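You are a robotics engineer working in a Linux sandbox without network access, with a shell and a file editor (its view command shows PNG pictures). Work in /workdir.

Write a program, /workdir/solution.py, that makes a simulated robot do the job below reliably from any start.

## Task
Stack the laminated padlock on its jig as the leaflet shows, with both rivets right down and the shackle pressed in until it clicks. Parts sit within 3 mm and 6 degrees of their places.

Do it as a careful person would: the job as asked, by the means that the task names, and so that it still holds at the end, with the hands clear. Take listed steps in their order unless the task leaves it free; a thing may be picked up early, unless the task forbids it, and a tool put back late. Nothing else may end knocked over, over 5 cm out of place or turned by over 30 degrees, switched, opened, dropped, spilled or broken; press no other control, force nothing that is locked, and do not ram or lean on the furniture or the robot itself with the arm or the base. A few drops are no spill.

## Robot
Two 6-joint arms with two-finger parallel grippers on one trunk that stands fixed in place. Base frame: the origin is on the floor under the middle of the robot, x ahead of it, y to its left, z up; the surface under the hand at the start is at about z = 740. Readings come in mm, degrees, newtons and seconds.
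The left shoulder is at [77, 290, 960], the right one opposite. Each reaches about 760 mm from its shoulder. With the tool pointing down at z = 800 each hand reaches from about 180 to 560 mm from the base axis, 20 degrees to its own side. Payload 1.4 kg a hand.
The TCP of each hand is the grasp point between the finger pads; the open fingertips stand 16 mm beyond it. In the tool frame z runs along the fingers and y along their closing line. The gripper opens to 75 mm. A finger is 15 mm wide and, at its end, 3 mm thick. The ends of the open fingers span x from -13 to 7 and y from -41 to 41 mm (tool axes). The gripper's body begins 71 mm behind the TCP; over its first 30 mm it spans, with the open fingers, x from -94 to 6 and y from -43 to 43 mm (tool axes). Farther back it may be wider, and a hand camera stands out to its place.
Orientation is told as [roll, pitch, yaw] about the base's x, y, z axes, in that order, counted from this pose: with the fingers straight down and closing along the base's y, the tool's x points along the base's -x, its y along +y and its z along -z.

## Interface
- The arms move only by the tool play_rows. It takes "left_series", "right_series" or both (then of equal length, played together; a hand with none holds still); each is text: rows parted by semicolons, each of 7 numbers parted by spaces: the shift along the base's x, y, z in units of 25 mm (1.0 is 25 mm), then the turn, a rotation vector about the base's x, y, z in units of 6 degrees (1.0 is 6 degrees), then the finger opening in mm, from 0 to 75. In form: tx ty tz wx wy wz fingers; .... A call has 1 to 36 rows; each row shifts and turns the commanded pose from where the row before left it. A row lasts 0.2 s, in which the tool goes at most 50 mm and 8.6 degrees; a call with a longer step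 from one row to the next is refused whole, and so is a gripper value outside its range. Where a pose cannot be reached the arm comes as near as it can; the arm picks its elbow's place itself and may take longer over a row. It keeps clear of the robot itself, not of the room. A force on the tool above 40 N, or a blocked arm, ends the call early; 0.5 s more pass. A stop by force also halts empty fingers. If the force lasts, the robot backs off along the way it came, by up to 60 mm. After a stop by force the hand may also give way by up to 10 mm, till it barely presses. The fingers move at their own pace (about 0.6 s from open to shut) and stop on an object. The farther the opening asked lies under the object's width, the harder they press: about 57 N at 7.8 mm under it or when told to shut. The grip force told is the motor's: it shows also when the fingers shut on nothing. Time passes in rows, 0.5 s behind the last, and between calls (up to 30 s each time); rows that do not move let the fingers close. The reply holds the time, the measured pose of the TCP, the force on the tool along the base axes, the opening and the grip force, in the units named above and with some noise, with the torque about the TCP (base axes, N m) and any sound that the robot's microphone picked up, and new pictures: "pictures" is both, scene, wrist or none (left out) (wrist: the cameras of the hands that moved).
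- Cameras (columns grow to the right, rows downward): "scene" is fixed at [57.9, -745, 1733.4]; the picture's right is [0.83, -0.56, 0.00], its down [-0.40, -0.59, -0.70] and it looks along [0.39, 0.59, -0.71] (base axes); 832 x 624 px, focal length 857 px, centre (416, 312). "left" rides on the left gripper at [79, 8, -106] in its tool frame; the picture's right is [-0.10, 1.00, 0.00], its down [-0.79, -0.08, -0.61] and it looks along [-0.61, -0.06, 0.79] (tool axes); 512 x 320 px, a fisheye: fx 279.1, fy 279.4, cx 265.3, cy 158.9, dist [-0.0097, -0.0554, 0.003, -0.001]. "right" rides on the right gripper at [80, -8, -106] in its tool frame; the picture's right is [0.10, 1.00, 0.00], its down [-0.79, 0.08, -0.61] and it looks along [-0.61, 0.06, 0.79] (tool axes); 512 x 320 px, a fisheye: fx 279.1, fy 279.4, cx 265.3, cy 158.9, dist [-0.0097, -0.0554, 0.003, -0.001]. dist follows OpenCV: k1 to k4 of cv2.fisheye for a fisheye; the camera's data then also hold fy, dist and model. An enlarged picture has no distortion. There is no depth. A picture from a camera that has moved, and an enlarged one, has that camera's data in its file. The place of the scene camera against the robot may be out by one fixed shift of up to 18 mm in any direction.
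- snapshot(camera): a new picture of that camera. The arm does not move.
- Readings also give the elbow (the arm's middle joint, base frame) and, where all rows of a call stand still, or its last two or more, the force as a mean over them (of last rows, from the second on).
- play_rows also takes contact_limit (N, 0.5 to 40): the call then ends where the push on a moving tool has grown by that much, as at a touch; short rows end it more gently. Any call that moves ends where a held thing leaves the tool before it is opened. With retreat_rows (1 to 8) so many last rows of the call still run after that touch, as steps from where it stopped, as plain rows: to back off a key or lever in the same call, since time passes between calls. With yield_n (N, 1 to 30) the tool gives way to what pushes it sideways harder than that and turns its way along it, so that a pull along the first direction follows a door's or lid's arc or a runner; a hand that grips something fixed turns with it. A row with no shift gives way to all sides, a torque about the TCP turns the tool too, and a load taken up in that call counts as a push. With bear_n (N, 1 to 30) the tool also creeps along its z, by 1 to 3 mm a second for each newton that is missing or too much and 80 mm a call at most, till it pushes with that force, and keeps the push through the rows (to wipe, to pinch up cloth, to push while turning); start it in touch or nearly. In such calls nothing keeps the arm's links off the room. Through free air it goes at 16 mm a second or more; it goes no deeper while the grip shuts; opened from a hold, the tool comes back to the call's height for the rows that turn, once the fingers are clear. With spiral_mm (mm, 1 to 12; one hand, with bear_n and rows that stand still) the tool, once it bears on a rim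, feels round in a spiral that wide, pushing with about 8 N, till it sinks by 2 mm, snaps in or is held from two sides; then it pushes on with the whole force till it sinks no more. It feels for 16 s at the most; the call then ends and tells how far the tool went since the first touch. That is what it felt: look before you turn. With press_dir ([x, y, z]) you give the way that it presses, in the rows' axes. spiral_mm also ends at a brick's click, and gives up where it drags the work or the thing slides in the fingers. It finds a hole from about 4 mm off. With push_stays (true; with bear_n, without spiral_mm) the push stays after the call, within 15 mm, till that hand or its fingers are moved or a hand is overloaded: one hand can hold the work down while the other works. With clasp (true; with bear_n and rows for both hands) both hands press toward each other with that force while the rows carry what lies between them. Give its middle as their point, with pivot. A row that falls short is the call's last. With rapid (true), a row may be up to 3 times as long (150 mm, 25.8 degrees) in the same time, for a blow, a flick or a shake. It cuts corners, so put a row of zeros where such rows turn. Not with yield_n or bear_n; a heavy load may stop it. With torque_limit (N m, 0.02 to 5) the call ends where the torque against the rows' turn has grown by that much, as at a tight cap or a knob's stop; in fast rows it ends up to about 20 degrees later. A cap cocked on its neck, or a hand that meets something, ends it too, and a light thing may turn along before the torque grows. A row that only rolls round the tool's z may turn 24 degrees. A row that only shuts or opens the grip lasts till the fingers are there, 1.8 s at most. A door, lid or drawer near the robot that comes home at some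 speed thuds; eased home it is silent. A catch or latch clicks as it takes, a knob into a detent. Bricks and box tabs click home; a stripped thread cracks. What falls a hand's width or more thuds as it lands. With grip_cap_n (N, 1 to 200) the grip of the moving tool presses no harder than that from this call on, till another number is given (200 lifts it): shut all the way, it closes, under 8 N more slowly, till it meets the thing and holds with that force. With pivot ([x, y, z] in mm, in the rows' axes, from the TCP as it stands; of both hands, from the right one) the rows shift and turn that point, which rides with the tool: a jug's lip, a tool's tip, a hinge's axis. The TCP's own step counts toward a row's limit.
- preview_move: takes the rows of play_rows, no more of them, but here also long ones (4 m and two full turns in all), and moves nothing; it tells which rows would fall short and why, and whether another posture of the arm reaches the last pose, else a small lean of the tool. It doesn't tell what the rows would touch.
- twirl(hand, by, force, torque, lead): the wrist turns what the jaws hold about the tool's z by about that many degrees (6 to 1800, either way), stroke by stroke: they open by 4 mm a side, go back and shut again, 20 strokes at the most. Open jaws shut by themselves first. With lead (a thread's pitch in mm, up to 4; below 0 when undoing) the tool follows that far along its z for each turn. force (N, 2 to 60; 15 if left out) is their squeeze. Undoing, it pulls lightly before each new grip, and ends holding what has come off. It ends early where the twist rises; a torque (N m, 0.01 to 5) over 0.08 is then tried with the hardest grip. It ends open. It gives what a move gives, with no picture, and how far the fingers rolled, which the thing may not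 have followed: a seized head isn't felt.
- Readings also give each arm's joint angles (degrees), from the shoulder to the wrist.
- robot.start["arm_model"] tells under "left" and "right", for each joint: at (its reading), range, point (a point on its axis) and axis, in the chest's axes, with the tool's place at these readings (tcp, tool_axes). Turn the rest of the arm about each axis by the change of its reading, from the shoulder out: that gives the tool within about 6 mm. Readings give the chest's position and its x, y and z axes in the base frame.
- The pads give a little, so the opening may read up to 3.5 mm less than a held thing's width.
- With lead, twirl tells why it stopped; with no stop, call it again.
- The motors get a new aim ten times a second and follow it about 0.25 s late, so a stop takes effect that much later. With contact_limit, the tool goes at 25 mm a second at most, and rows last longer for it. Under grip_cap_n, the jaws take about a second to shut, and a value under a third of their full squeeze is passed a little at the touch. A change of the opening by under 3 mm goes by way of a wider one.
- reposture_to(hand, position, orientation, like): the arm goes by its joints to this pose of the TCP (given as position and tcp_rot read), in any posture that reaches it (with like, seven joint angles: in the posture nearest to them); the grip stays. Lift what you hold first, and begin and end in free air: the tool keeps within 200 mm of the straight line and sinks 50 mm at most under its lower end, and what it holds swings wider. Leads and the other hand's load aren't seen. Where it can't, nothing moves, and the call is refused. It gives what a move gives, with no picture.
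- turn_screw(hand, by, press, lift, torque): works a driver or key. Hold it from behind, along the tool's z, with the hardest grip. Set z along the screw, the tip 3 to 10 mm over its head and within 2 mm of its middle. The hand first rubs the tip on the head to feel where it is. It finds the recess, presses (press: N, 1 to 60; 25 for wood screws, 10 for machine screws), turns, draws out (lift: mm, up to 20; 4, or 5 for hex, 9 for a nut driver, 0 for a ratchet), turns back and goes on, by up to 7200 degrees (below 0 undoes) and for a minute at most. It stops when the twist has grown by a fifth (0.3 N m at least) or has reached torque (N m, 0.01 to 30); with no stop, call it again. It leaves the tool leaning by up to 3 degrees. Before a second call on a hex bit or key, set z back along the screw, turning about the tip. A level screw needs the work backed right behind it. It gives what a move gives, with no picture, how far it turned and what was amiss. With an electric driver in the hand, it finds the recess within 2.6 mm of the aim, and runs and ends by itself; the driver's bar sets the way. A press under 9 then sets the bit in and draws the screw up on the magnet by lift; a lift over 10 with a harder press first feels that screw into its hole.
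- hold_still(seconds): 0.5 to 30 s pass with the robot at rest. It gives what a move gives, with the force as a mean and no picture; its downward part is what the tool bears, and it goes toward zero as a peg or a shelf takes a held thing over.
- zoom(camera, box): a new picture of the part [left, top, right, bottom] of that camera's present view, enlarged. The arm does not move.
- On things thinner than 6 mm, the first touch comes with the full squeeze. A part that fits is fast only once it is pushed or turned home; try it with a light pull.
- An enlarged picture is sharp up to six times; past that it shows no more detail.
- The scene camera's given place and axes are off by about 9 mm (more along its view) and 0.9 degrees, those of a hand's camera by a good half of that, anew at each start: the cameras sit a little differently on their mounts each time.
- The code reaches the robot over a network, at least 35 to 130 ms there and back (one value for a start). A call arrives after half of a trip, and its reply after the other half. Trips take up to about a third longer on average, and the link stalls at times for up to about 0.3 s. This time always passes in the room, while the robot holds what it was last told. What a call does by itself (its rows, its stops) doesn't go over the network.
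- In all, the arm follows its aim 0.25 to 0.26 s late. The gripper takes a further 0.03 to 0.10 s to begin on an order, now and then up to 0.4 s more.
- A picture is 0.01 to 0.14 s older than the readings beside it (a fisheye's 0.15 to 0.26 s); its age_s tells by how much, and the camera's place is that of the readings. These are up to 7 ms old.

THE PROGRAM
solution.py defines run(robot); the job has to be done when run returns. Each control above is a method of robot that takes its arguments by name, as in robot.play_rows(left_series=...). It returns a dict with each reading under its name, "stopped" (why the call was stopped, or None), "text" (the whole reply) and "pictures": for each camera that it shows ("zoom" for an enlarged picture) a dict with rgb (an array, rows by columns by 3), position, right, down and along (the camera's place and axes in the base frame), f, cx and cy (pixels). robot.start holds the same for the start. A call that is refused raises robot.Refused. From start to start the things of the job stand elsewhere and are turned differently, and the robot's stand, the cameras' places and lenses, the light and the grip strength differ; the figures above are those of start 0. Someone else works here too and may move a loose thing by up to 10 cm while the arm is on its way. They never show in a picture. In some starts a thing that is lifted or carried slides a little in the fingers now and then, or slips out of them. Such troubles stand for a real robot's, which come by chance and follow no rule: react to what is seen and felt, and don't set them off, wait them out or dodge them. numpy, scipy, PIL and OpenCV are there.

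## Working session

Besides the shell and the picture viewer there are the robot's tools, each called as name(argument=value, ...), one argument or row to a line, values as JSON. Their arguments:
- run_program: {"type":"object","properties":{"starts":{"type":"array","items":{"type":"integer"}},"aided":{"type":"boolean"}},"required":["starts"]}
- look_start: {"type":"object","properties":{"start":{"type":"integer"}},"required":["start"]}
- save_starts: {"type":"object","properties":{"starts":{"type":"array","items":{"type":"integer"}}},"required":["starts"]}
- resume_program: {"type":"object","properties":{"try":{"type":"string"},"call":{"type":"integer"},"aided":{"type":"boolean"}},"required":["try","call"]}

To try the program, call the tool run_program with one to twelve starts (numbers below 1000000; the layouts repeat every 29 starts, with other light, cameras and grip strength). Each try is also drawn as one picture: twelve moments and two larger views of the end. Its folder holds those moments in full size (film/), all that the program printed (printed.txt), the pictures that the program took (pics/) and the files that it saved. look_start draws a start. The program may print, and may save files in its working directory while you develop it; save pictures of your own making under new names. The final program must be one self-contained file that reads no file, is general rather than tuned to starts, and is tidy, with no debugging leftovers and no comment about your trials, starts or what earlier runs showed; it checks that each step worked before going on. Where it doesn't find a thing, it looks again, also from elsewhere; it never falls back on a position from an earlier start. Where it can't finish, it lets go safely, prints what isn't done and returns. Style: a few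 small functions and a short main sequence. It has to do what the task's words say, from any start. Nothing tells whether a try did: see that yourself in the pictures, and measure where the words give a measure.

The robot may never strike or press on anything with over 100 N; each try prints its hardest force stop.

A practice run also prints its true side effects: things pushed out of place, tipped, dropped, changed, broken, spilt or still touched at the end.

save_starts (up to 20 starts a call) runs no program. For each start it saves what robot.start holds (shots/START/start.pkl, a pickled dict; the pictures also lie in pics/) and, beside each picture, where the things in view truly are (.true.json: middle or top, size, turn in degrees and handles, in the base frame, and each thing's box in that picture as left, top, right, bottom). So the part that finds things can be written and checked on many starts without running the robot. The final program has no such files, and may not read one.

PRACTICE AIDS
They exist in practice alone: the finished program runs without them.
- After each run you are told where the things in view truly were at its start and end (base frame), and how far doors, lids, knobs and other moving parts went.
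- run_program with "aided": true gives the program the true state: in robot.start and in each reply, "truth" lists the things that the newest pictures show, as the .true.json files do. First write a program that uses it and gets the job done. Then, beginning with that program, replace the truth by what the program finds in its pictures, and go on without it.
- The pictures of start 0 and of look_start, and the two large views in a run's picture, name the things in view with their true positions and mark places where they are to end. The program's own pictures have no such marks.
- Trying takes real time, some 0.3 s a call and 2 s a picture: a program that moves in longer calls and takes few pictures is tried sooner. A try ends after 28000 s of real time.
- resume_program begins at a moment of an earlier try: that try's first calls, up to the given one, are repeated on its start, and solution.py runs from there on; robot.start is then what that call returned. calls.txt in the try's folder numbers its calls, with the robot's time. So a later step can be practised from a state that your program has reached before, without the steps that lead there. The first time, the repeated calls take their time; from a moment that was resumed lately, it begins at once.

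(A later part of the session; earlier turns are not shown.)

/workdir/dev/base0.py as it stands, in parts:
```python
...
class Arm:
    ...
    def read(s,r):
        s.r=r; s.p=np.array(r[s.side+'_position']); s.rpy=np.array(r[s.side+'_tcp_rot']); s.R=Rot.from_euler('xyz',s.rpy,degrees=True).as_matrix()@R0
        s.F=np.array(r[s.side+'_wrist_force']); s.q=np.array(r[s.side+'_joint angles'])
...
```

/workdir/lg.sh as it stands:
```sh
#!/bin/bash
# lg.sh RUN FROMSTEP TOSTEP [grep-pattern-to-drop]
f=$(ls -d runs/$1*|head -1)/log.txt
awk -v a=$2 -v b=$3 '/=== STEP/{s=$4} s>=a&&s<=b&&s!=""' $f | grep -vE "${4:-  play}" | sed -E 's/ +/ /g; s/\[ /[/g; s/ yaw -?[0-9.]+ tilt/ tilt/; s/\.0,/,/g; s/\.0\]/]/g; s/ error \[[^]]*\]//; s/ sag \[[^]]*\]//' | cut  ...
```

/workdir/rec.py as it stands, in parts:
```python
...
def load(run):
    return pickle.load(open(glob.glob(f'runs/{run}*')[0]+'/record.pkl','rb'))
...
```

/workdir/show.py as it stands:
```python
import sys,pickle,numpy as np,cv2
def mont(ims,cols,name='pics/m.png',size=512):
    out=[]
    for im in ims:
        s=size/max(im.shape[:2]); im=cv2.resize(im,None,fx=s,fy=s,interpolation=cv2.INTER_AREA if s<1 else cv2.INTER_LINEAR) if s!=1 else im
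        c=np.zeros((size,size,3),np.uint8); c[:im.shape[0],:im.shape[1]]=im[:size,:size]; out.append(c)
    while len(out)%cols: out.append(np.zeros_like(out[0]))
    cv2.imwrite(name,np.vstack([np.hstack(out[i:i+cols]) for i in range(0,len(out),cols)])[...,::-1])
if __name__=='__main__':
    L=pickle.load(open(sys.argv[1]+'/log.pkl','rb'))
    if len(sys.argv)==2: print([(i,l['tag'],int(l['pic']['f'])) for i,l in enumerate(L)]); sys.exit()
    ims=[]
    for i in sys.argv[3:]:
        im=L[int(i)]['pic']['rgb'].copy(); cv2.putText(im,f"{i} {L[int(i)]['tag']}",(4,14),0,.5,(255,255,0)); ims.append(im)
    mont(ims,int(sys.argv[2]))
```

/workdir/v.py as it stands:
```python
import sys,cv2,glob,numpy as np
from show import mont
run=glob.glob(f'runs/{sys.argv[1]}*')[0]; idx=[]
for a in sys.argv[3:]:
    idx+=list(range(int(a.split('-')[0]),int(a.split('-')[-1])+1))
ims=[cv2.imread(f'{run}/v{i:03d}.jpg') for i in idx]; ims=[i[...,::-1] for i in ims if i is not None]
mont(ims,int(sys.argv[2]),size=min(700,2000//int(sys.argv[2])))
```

```bash
cd /workdir; ./lg.sh 021_start9 8 8 'xxx' | awk -F'[][]' '$2>=453 && $2<=483' | cut -c1-170; python v.py 021_start9 4 142-143 146 148 160-161 166 169
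```

```text
[453] scrutinise rivet 0.59 [351.79 -148.09 744.64] borne 0.61 [351.63 -148.10 744.94] 88 free 0.64 [352.74 -147.80 742.95] 88
[453] PIC 141 rivet 0.59 [351.79 -148.09 744.64] tilt 86 TRUE [327, -126, 743] tilt 86 z [736, 750]
[453] plan rivet right direct cost 6.5 own lean 51 tool [-35.00 0.00 100.57] open 19.2 foot 24.3
[454] play r 33 read-aim [0.71 2.14 2.34 0.90 0.08 -0.96] F [0.20 -1.20 1.80] open 18.9 
[455] locate 0.73 doubt 6.2 [2.03 3.88 -0.41 1.97 0.79 1.91] twist 0.111
[455] PIC 142 overlook
[456] locate 0.61 doubt 1.2 [0.99 2.35 23.22 -0.68 -0.46 -0.09] twist 0.110
[456] refit rivet 0.61 [0.02 0.02 -0.00 0.00 0.00 -0.10] 0.61 [0.01 0.02 -0.08 0.08 -0.15 -0.13]
[456] PIC 143 rivet at [-176.11 -95.98 -7.15 -69.57 64.20 74.61] TRUE [327, -126, 743] tilt 86 z [736, 750]
[457] play r 5 read-aim [3.45 6.00 13.03 1.02 -0.12 0.19] F [-2.30 -0.20 6.30] open 18.6 
[458] play r 2 read-aim [5.27 7.07 14.85 0.73 -0.96 0.41] F [-0.30 1.80 6.00] open 18.8 
[459] play r 2 read-aim [5.71 7.79 15.89 0.44 -1.08 0.58] F [-1.20 1.30 7.10] open 18.8 
[460] play r 2 read-aim [6.08 7.59 16.17 0.57 -1.39 0.63] F [-1.10 0.70 7.10] open 18.8 
[461] play r 2 read-aim [6.18 7.53 16.23 0.54 -1.43 0.64] F [-0.60 1.40 6.20] open 18.8 
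[461] settle 4 [1.77 3.12 8.78 0.54 0.00 0.27]
[462] locate 0.56 doubt 2.5 [0.06 1.08 -0.30 -0.05 -0.01 -0.19] twist 0.107
[462] refit rivet 0.57 [-0.00 0.02 0.00 0.01 0.00 0.16] 0.63 [0.00 0.03 -0.01 2.24 0.43 -0.01]
[462] PIC 144 rivet at [-176.06 -95.96 -7.15 -69.68 64.11 74.73] TRUE [327, -126, 743] tilt 86 z [736, 750]
[463] play r 3 read-aim [5.96 9.15 28.44 -0.01 -1.23 0.67] F [-1.20 4.20 11.40] open 18.7 
[464] play r 2 read-aim [6.20 9.10 28.65 -0.24 -1.40 0.77] F [-1.20 2.80 10.70] open 18.8 
[465] play r 2 read-aim [6.19 9.10 28.66 -0.17 -1.45 0.78] F [-1.70 2.50 12.00] open 18.8 
[466] play r 2 read-aim [6.18 9.10 28.66 -0.17 -1.45 0.78] F [-1.20 2.80 11.60] open 18.8 
[467] play r 2 read-aim [6.19 9.11 28.65 -0.17 -1.44 0.78] F [-2.00 3.10 11.70] open 18.8 
[467] settle 4 [1.74 4.69 21.05 -0.20 -0.31 0.60]
[468] locate 0.56 doubt 1.3 [-0.29 0.03 -0.06 -0.02 0.01 0.00] twist 0.105
[468] refit rivet 0.56 [0.00 0.00 0.00 0.01 0.00 0.06] 0.64 [0.08 0.02 -0.05 2.45 0.44 0.29]
[468] PIC 145 rivet at [-175.90 -95.88 -7.94 -67.96 62.18 76.11] TRUE [327, -126, 743] tilt 86 z [736, 750]
[469] play r 2 read-aim [6.04 9.58 27.81 -1.40 -1.90 1.58] F [-2.10 5.80 10.50] open 18.7 
[470] play r 2 read-aim [6.05 9.56 27.82 -1.41 -1.96 1.59] F [-1.20 5.80 10.90] open 18.7 
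[471] play r 2 read-aim [6.05 9.56 27.82 -1.31 -1.95 1.59] F [-2.70 4.30 10.80] open 18.7 
[472] play r 2 read-aim [6.05 9.56 27.81 -1.35 -1.92 1.58] F [-2.60 5.10 10.70] open 18.7 
[473] play r 2 read-aim [6.05 9.56 27.81 -1.35 -1.92 1.58] F [-2.70 5.00 11.20] open 18.7 
[473] settle 4 [1.58 5.16 20.04 -2.67 0.02 1.02]
[474] locate 0.63 doubt 1.3 [0.54 0.10 -0.04 -0.01 -0.03 0.02] twist 0.103
[474] refit rivet 0.63 [0.00 -0.00 -0.00 0.00 0.00 -0.03] 0.63 [-0.01 -0.00 -0.03 0.12 0.39 -0.08]
[474] PIC 146 rivet at [-175.91 -95.88 -7.94 -67.94 62.19 76.09] TRUE [327, -126, 743] tilt 86 z [736, 750]
[475] play r 2 read-aim [6.47 9.71 27.90 -1.28 -2.02 1.65] F [-1.60 5.80 10.70] open 18.7 
[476] play r 2 read-aim [6.47 9.71 27.88 -1.33 -1.97 1.64] F [-1.70 5.30 11.60] open 18.7 
[477] play r 2 read-aim [6.47 9.71 27.88 -1.33 -1.97 1.64] F [-0.60 5.20 11.60] open 18.7 
[478] play r 2 read-aim [6.47 9.71 27.88 -1.33 -1.97 1.64] F [-1.30 5.10 10.80] open 18.7 
[479] play r 2 read-aim [6.47 9.71 27.88 -1.33 -1.97 1.64] F [-1.30 5.10 10.20] open 18.7 
[479] settle 4 [2.00 5.35 20.10 -2.69 -0.02 1.06]
[480] play r 3 read-aim [8.97 7.21 27.68 -1.60 -2.41 1.71] F [-0.70 4.30 10.20] open 6.8 
[480] gripped 6.8 [8.87 -5.26 -17.93 0.55 2.93 -0.99]
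[481] play r 30 read-aim [1.42 0.49 -0.30 0.75 0.18 -0.00] F [0.90 0.10 0.00] open 6.8 
[482] locate 0.63 doubt 6.2 [-7.39 -8.98 -19.73 -1.23 0.29 -3.20] twist 0.101
[482] PIC 147 overlook
[483] refit rivet 0.18 [0.06 0.15 0.96 -0.22 0.39 -0.00] 0.32 [-1.83 0.67 -3.95 0.09 6.80 -0.01]
[483] PIC 148 rivet at [-18.02 15.12 39.87 -0.58 0.83 -3.10] TRUE [465, -29, 809] tilt 8 z [792, 826]
[483] TROUBLE the rivet is not seen where it should be
```

View /workdir/pics/m.png

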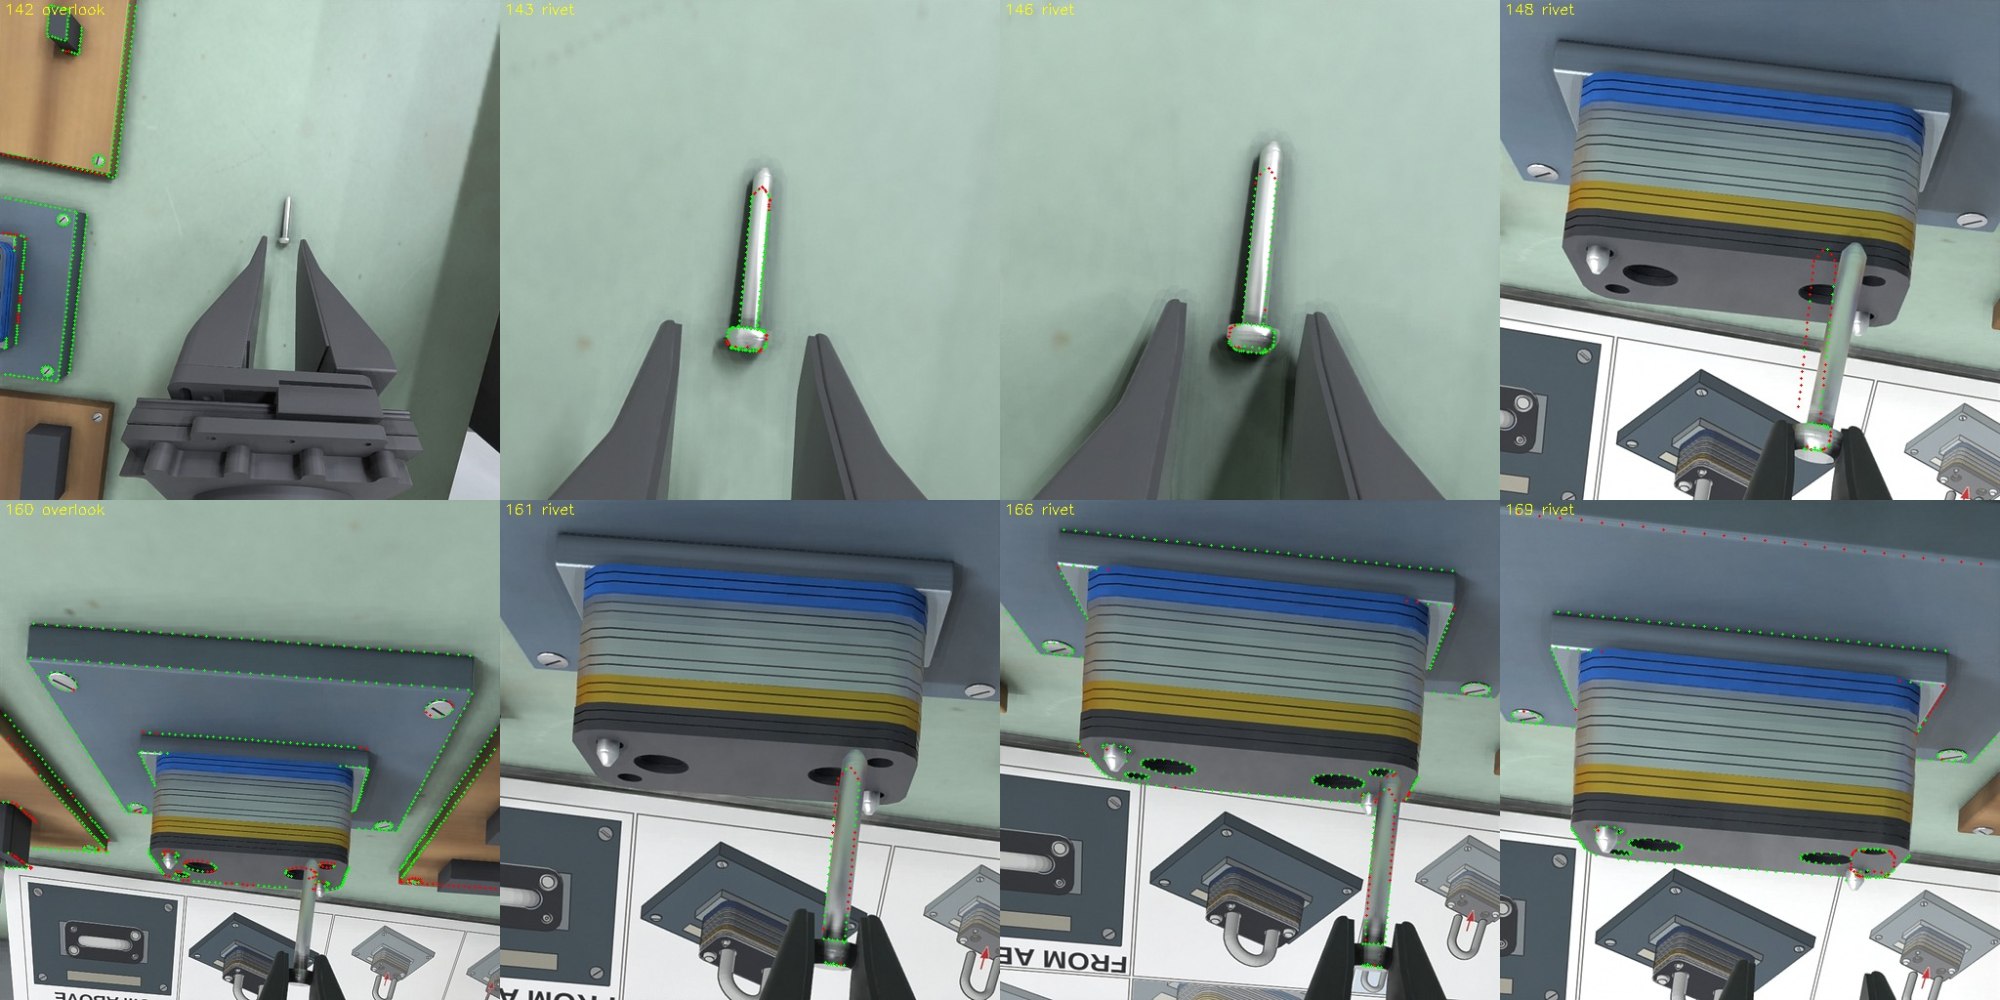

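```bash
cd /workdir; ./lg.sh 021_start9 10 10 '  play| settle| locate| refit|overlook' | cut -c1-220 | sed -n 6,16p; echo; ./lg.sh 021_start19 2 2 '  play| settle| locate| refit|overlook|feed|at \[' | cut -c1-200;  ./lg.sh 021_start19 8 10 '  play| settle| locate| refit|overlook|feed|PIC.* at \[|sightings' | cut -c1-200; grep -n 'PIC.*shackle 0' runs/021_start9/log.txt | head -4 | cut -c1-60
```

```text
[603] PIC 183 shackle at [57.64 -134.90 -2.58 2.25 0.07 0.69] TRUE [562, -184, 780] tilt 3 z [746, 813]
[609] gripped 42.4 [-0.22 0.06 0.27 0.01 2.12 -0.05]
[614] SABOTAGE shackle
[614] TROUBLE dropped on purpose
[621] PIC 185 shackle 0.06 [591.30 -179.48 777.99] tilt 1 TRUE [629, -122, 745] tilt 90 z [740, 750]
[621] sightings [([651, -114, 746], 0.5), ([651, -114, 746], 0.5), ([670, -123, 746], 0.36), ([673, -74, 746], 0.32), ([661, -300, 746], 0.3), ([705, -116, 746], 0.33)]
[622] scrutinise shackle 0.71 [651.44 -113.95 746.19] borne 0.74 [651.12 -114.13 746.58] 90 free 0.76 [652.36 -113.79 745.37] 89
[622] PIC 186 shackle 0.71 [651.44 -113.95 746.19] tilt 90 TRUE [629, -122, 745] tilt 90 z [740, 750]
[622] TROUBLE the shackle cannot be gripped where it is
[629] PIC 188 shackle 0.07 [589.94 -179.54 777.88] tilt 2 TRUE [629, -122, 745] tilt 90 z [740, 750]
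[629] sightings [([652, -114, 746], 0.54), ([774, -140, 746], 0.4), ([652, -114, 746], 0.53), ([741, -136, 746], 0.37), ([757, -142, 746], 0.57), ([757, -140, 746], 0.58)

[91] === STEP 2 cpu 28 t 103.1 31.0
[91] plan lock cylinder right direct cost 0.4 own lean 22 tool [25.00 -0.98 -0.42] open 26.8 foot 7.1
[111] gripped 14.5 [0.70 0.56 -0.39 0.25 -1.85 -0.07]
[116] SABOTAGE lock cylinder
[116] TROUBLE dropped on purpose
[122] sightings [([512, -204, 756], 0.65), ([520, -373, 749], 0.23), ([615, -322, 749], 0.01), ([614, -99, 749], 0.0), ([524, -356, 749], 0.31), ([609, -209, 749], 0.01)]
[123] scrutinise lock cylinder 0.59 [511.60 -204.28 755.60] borne 0.64 [511.38 -204.34 756.04] 4 free 0.64 [511.65 -204.31 755.67] 4
[123] PIC 47 lock cylinder 0.60 [511.38 -204.34 756.04] tilt 4 TRUE [519, -181, 758] tilt 0 z [748, 768]
[123] plan lock cylinder right direct cost 0.1 own lean 21 tool [25.00 0.05 0.62] open 26.8 foot 7.2
[134] gripped 14.6 [-0.05 -0.19 0.32 0.04 0.39 -0.04]
[182] seated [-0.07 0.20 -0.26 -0.02 -0.00 0.02]
[405] === STEP 8 cpu 73 t 437.3 406.1
[405] plan rivet right direct cost 0.1 own lean 20 tool [20.00 0.08 -2.38] open 19.2 foot 29.0
[418] gripped 7.1 [0.11 0.18 0.45 0.40 1.37 -0.23]
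[423] SABOTAGE rivet
[423] TROUBLE dropped on purpose
[430] PIC 143 rivet 0.05 [465.30 -276.55 764.99] tilt 0 TRUE [524, -255, 765] tilt 0 z [748, 782]
[431] scrutinise rivet 0.57 [467.67 -204.20 751.24] borne 0.57 [467.70 -204.21 751.19] 86 free 0.58 [467.91 -204.18 750.88] 86
[431] PIC 144 rivet 0.57 [467.67 -204.20 751.24] tilt 86 TRUE [475, -183, 751] tilt 86 z [744, 758]
[431] plan rivet right rough cost 35.4 own lean 90 tool [45.00 -4.00 -29.67] open 45.0 foot 17.0
[454] gripped 0.0 [-2.29 -1.80 0.31 0.88 0.72 -0.33]
[454] TROUBLE the rivet was not gripped
[461] PIC 151 rivet 0.05 [465.42 -276.94 765.01] tilt 0 TRUE [524, -255, 765] tilt 0 z [748, 782]
[462] scrutinise rivet 0.52 [483.59 -197.82 751.24] borne 0.56 [481.83 -196.48 754.37] 82 free 0.60 [484.23 -196.69 751.07] 82
[462] PIC 152 rivet 0.52 [483.59 -197.82 751.24] tilt 86 TRUE [490, -176, 751] tilt 86 z [745, 757]
[463] scrutinise rivet 0.42 [505.61 -343.74 744.64] borne 0.43 [506.32 -342.64 746.88] 85 free 0.44 [507.17 -343.17 745.89] 85
[463] PIC 153 rivet 0.42 [505.61 -343.74 744.64] tilt 86 TRUE [524, -255, 765] tilt 0 z [748, 782]
[464] scrutinise rivet 0.41 [501.02 -343.59 744.64] borne 0.43 [500.80 -341.98 747.75] 82 free 0.43 [502.33 -342.97 745.94] 82
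[464] PIC 154 rivet 0.41 [501.02 -343.59 744.64] tilt 86 TRUE [524, -255, 765] tilt 0 z [748, 782]
[464] plan rivet right rough cost 16.1 own lean 71 tool [15.00 -0.00 62.86] open 19.2 foot 36.2
[487] gripped 7.0 [1.07 -1.11 0.03 -0.73 0.54 0.42]
[488] lay down rivet cost 8.5 [18.00 0.00 -80.00] part tilt 90
[502] scrutinise rivet 0.57 [361.98 -153.42 744.64] borne 0.58 [361.90 -153.42 744.76] 87 free 0.60 [362.81 -153.18 743.34] 87
[502] PIC 162 rivet 0.57 [361.98 -153.42 744.64] tilt 86 TRUE [368, -136, 743] tilt 86 z [737, 749]
[502] plan rivet right direct cost 6.4 own lean 51 tool [-35.00 0.00 97.72] open 19.2 foot 24.3
[529] gripped 6.8 [11.96 3.79 -8.54 1.15 0.57 -0.67]
[533] TROUBLE the rivet is not seen where it should be
[541] TROUBLE the rivet is not seen where it should be
[542] lay down rivet cost 12.5 [-30.00 0.00 100.00] part tilt 80
[556] scrutinise rivet 0.44 [363.70 -154.67 744.64] borne 0.60 [362.89 -154.77 745.86] 89 free 0.62 [364.12 -154.51 743.97] 89
[556] PIC 175 rivet 0.56 [362.89 -154.77 745.86] tilt 89 TRUE [370, -137, 743] tilt 86 z [736, 750]
[556] plan rivet right direct cost 7.7 own lean 56 tool [-35.00 -0.68 104.10] open 19.1 foot 23.9
[583] gripped 7.1 [8.04 1.07 -3.73 0.85 1.28 -1.07]
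[643] release at [4.35 -2.16 9.88 0.03 -0.64 -0.38]
[647] seated [-0.02 -0.59 -0.50 0.18 0.00 -0.00]
[647] === STEP 9 cpu 129 t 442.6 752.9
[647] plan rivet right direct cost 0.1 own lean 20 tool [20.00 -0.06 -2.40] open 19.2 foot 29.0
[671] gripped 6.8 [-1.59 -1.61 -0.61 0.26 2.30 0.05]
[686] release at [0.86 -1.79 1.25 -0.04 -0.06 0.02]
[690] seated [0.00 -0.21 0.02 0.07 -0.00 -0.00]
[690] === STEP 10 cpu 136 t 442.6 799.2
[690] plan shackle right direct cost 0.5 own lean 20 tool [20.00 2.54 -2.88] open 54.4 foot 34.0
[717] gripped 42.1 [-1.49 -1.16 0.03 0.32 3.93 0.25]
[722] SABOTAGE shackle
[722] TROUBLE dropped on purpose
[729] PIC 218 shackle 0.06 [554.88 -208.10 778.03] tilt 0 TRUE [517, -148, 753] tilt 90 z [748, 758]
[730] scrutinise shackle 0.60 [510.88 -168.76 752.81] borne 0.62 [510.77 -168.78 753.03] 89 free 0.63 [510.14 -168.82 754.13] 90
[730] PIC 219 shackle 0.60 [510.88 -168.76 752.81] tilt 90 TRUE [517, -148, 753] tilt 90 z [748, 758]
[730] plan shackle right rough cost 19.8 own lean 75 tool [-15.00 -0.00 98.64] open 49.4 foot 45.1
[757] gripped 42.5 [4.29 -1.14 0.99 -0.10 -0.28 -0.10]
[758] lay down shackle cost 9.9 [-12.00 0.00 -80.00] part tilt 87
[772] PIC 227 shackle 0.06 [554.98 -208.52 778.01] tilt 0 TRUE [371, -134, 745] tilt 90 z [740, 749]
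[773] scrutinise shackle 0.56 [365.34 -153.15 746.20] borne 0.56 [365.09 -153.25 746.62] 90 free 0.57 [366.30 -152.73 744.58] 89
[773] PIC 228 shackle 0.56 [365.34 -153.15 746.20] tilt 90 TRUE [371, -134, 745] tilt 90 z [740, 749]
[773] plan shackle right direct cost 6.8 own lean 55 tool [-35.00 0.00 99.85] open 54.4 foot 29.0
[800] gripped 42.3 [1.92 -0.85 0.25 0.85 -1.54 0.28]
[862] release at [-1.22 -0.97 1.28 -0.41 0.70 0.02]
[868] seated [0.06 -0.68 0.48 0.21 0.02 -0.12]
[869] END cpu 185
34:[18] PIC 16 shackle 0.63 [ 591.59 -180.84  778.01] tilt 2
1143:[621] PIC 185 shackle 0.06 [ 591.30 -179.48  777.99] ti
1146:[622] PIC 186 shackle 0.71 [ 651.44 -113.95  746.19] ti
1155:[629] PIC 188 shackle 0.07 [ 589.94 -179.54  777.88] ti
```

```bash
cd /workdir; python - <<'EOF'
import cv2,numpy as np
from show import mont
ims=[]
for run,i in (('021_start19',162),('021_start19',175),('021_start19',144),('021_start19',153),('021_start19',228),('021_start9',141)):
    im=cv2.imread(f'runs/{run}/v{i:03d}.jpg')[...,::-1]; ims.append(im[60:452,60:452])
mont(ims,3,size=660)
EOF
```

```text
(no output)
```

View /workdir/pics/m.png

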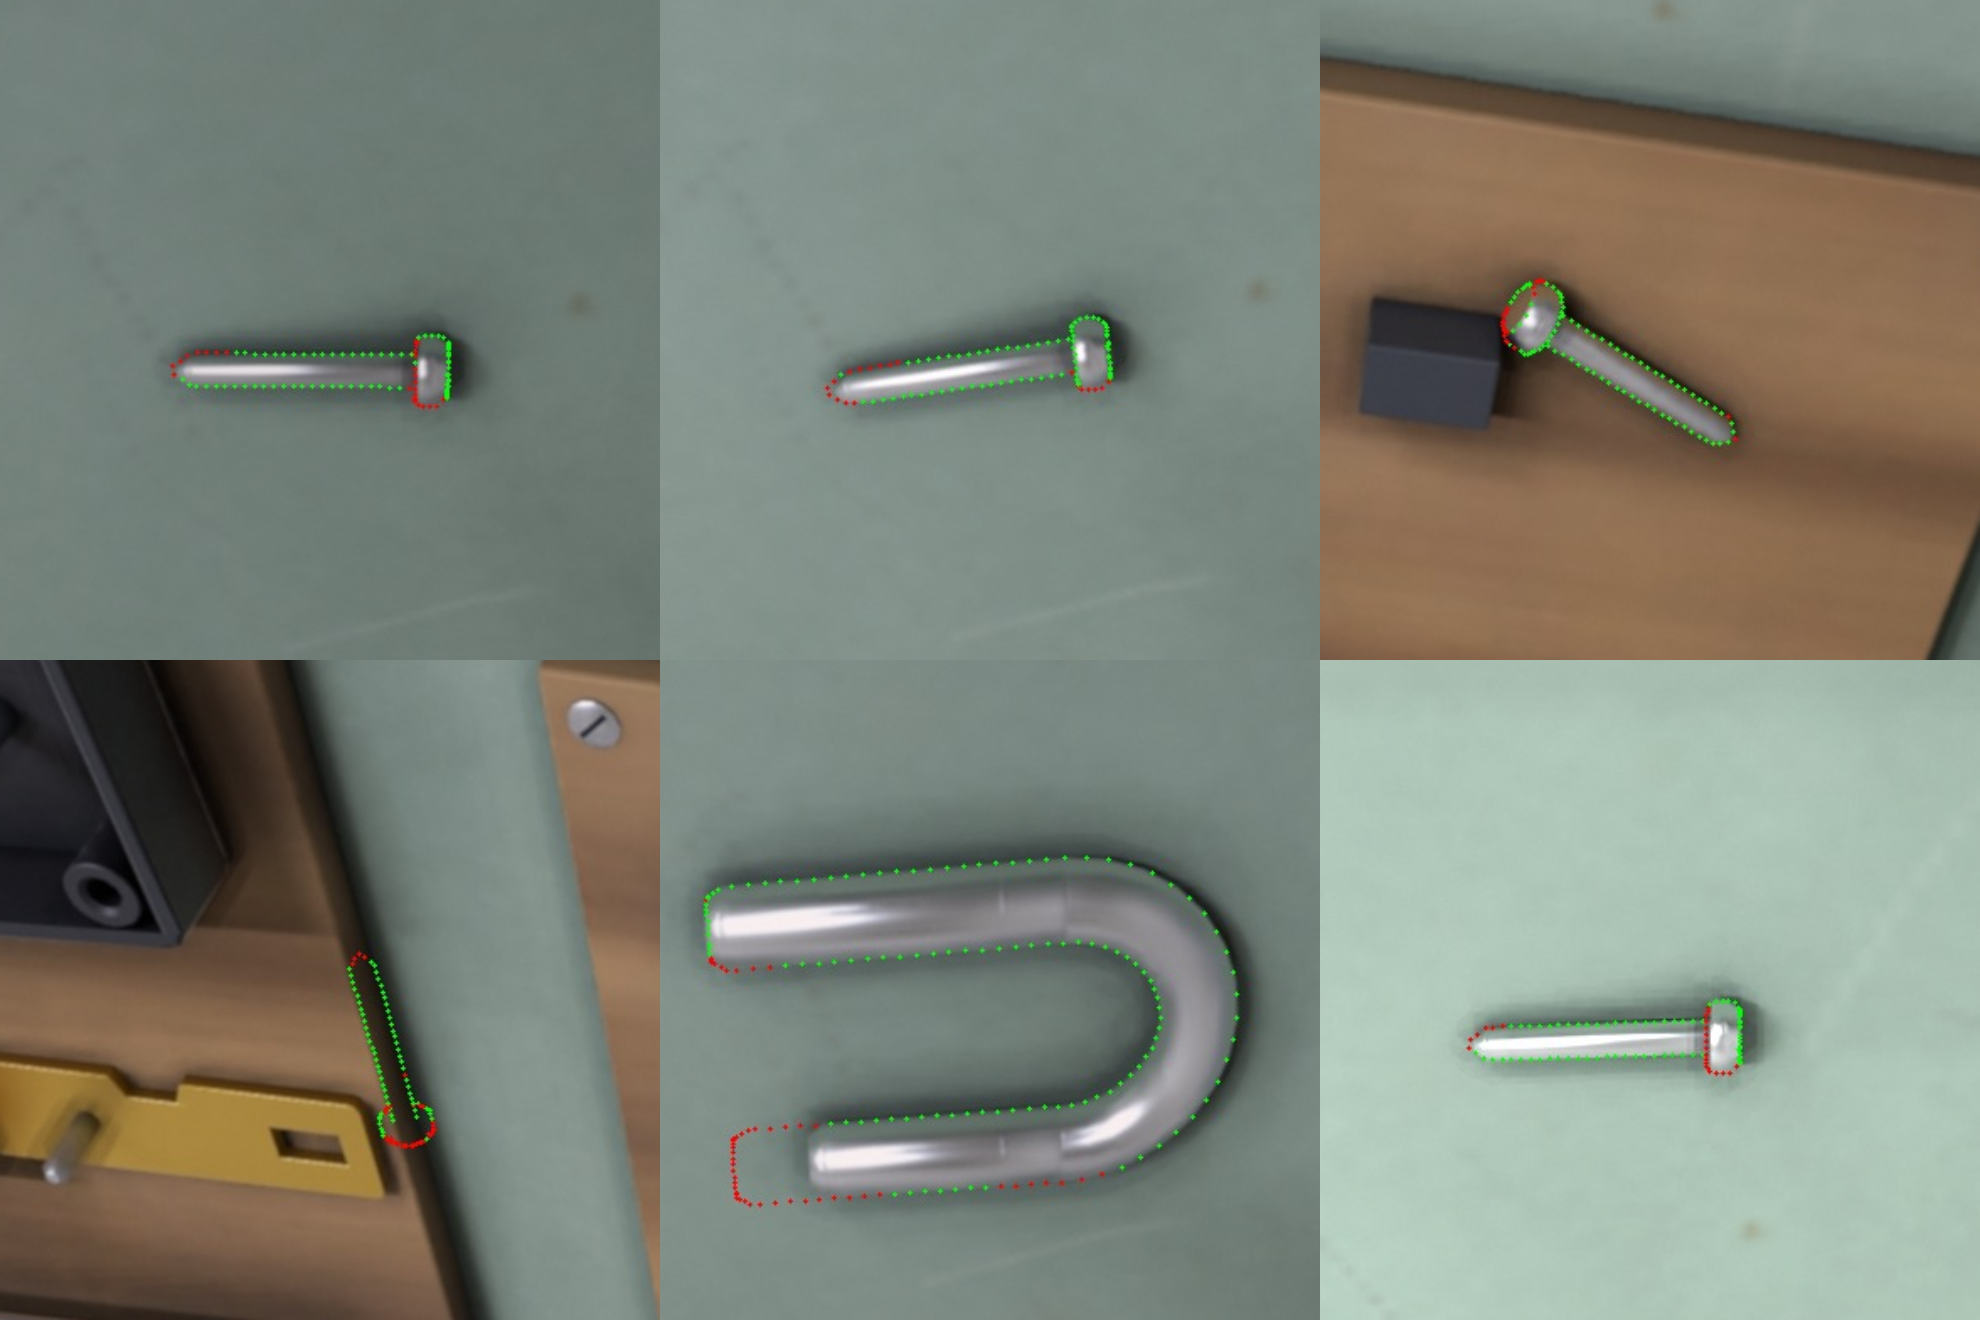

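```bash
cd /workdir; grep -n 'PIC.*shackle at' runs/020_start20/log.txt | tail -9 | cut -c1-40; grep -n 'PIC.*shackle at' runs/021_start19/log.txt | tail -24 | cut -c1-30 | tr '\n' ' '; ls pics | head -50; python - <<'EOF'
import json
print([t for t in json.load(open('/workdir/shots/0/pics/000_scene.true.json')) if 'shackle'==t.get('name')] if 0 else open('/workdir/shots/0/pics/000_scene.true.json').read()[:100])
j=json.load(open('/workdir/shots/0/pics/000_scene.true.json')); j=j['things'] if isinstance(j,dict) else j
print([t for t in j if t['name']=='shackle'])
EOF
```

```text
776:[391] PIC 113 shackle at [  56.66 -1
781:[393] PIC 114 shackle at [  56.62 -1
790:[399] PIC 115 shackle at [  56.60 -1
796:[402] PIC 116 shackle at [-0.87  2.2
808:[408] PIC 117 shackle at [-0.98 -0.2
815:[411] PIC 118 shackle at [ 1.49  1.1
828:[419] PIC 119 shackle at [ 0.31 -0.0
1460:[782] PIC 231 shackle at  1469:[788] PIC 232 shackle at  1478:[794] PIC 233 shackle at  1493:[804] PIC 235 shackle at  1497:[806] PIC 236 shackle at  1504:[809] PIC 237 shackle at  1511:[812] PIC 238 shackle at  1518:[815] PIC 239 shackle at  1525:[818] PIC 240 shackle at  1532:[821] PIC 241 shackle at  1539:[824] PIC 242 shackle at  1546:[827] PIC 243 shackle at  1551:[829] PIC 244 shackle at  1559:[833] PIC 245 shackle at  1566:[836] PIC 246 shackle at  1573:[839] PIC 247 shackle at  1580:[842] PIC 248 shackle at  1587:[845] PIC 249 shackle at  1594:[848] PIC 250 shackle at  1601:[851] PIC 251 shackle at  1609:[855] PIC 252 shackle at  1616:[858] PIC 253 shackle at  1623:[861] PIC 254 shackle at  1634:[868] PIC 255 shackle at  leaf.png
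m.png
m1.png
m13.png
m2.png
p.png
{"time_s": 0.0, "things": [{"name": "keyhole plate", "centre": [462.0, 70.0, 760.0], "size": [64.0, 
[{'name': 'shackle', 'centre': [562.0, -184.0, 780.0], 'size': [44.0, 10.0, 65.0], 'yaw': -90.0, 'tilt': 3, 'foot_top_z': [746.0, 813.0], 'box': [462, 395, 485, 428]}]
```

```bash
cd /workdir; python - <<'EOF'
import cv2,numpy as np
from show import mont
ims=[cv2.imread(f'runs/{run}/v{i:03d}.jpg')[...,::-1] for run,i in (('020_start20',113),('020_start20',116),('020_start20',118),('021_start19',237),('021_start19',254))]
ims.append(cv2.imread('pics/leaf.png')[...,::-1])
mont(ims,3,size=660)
EOF
```

```text
(no output)
```

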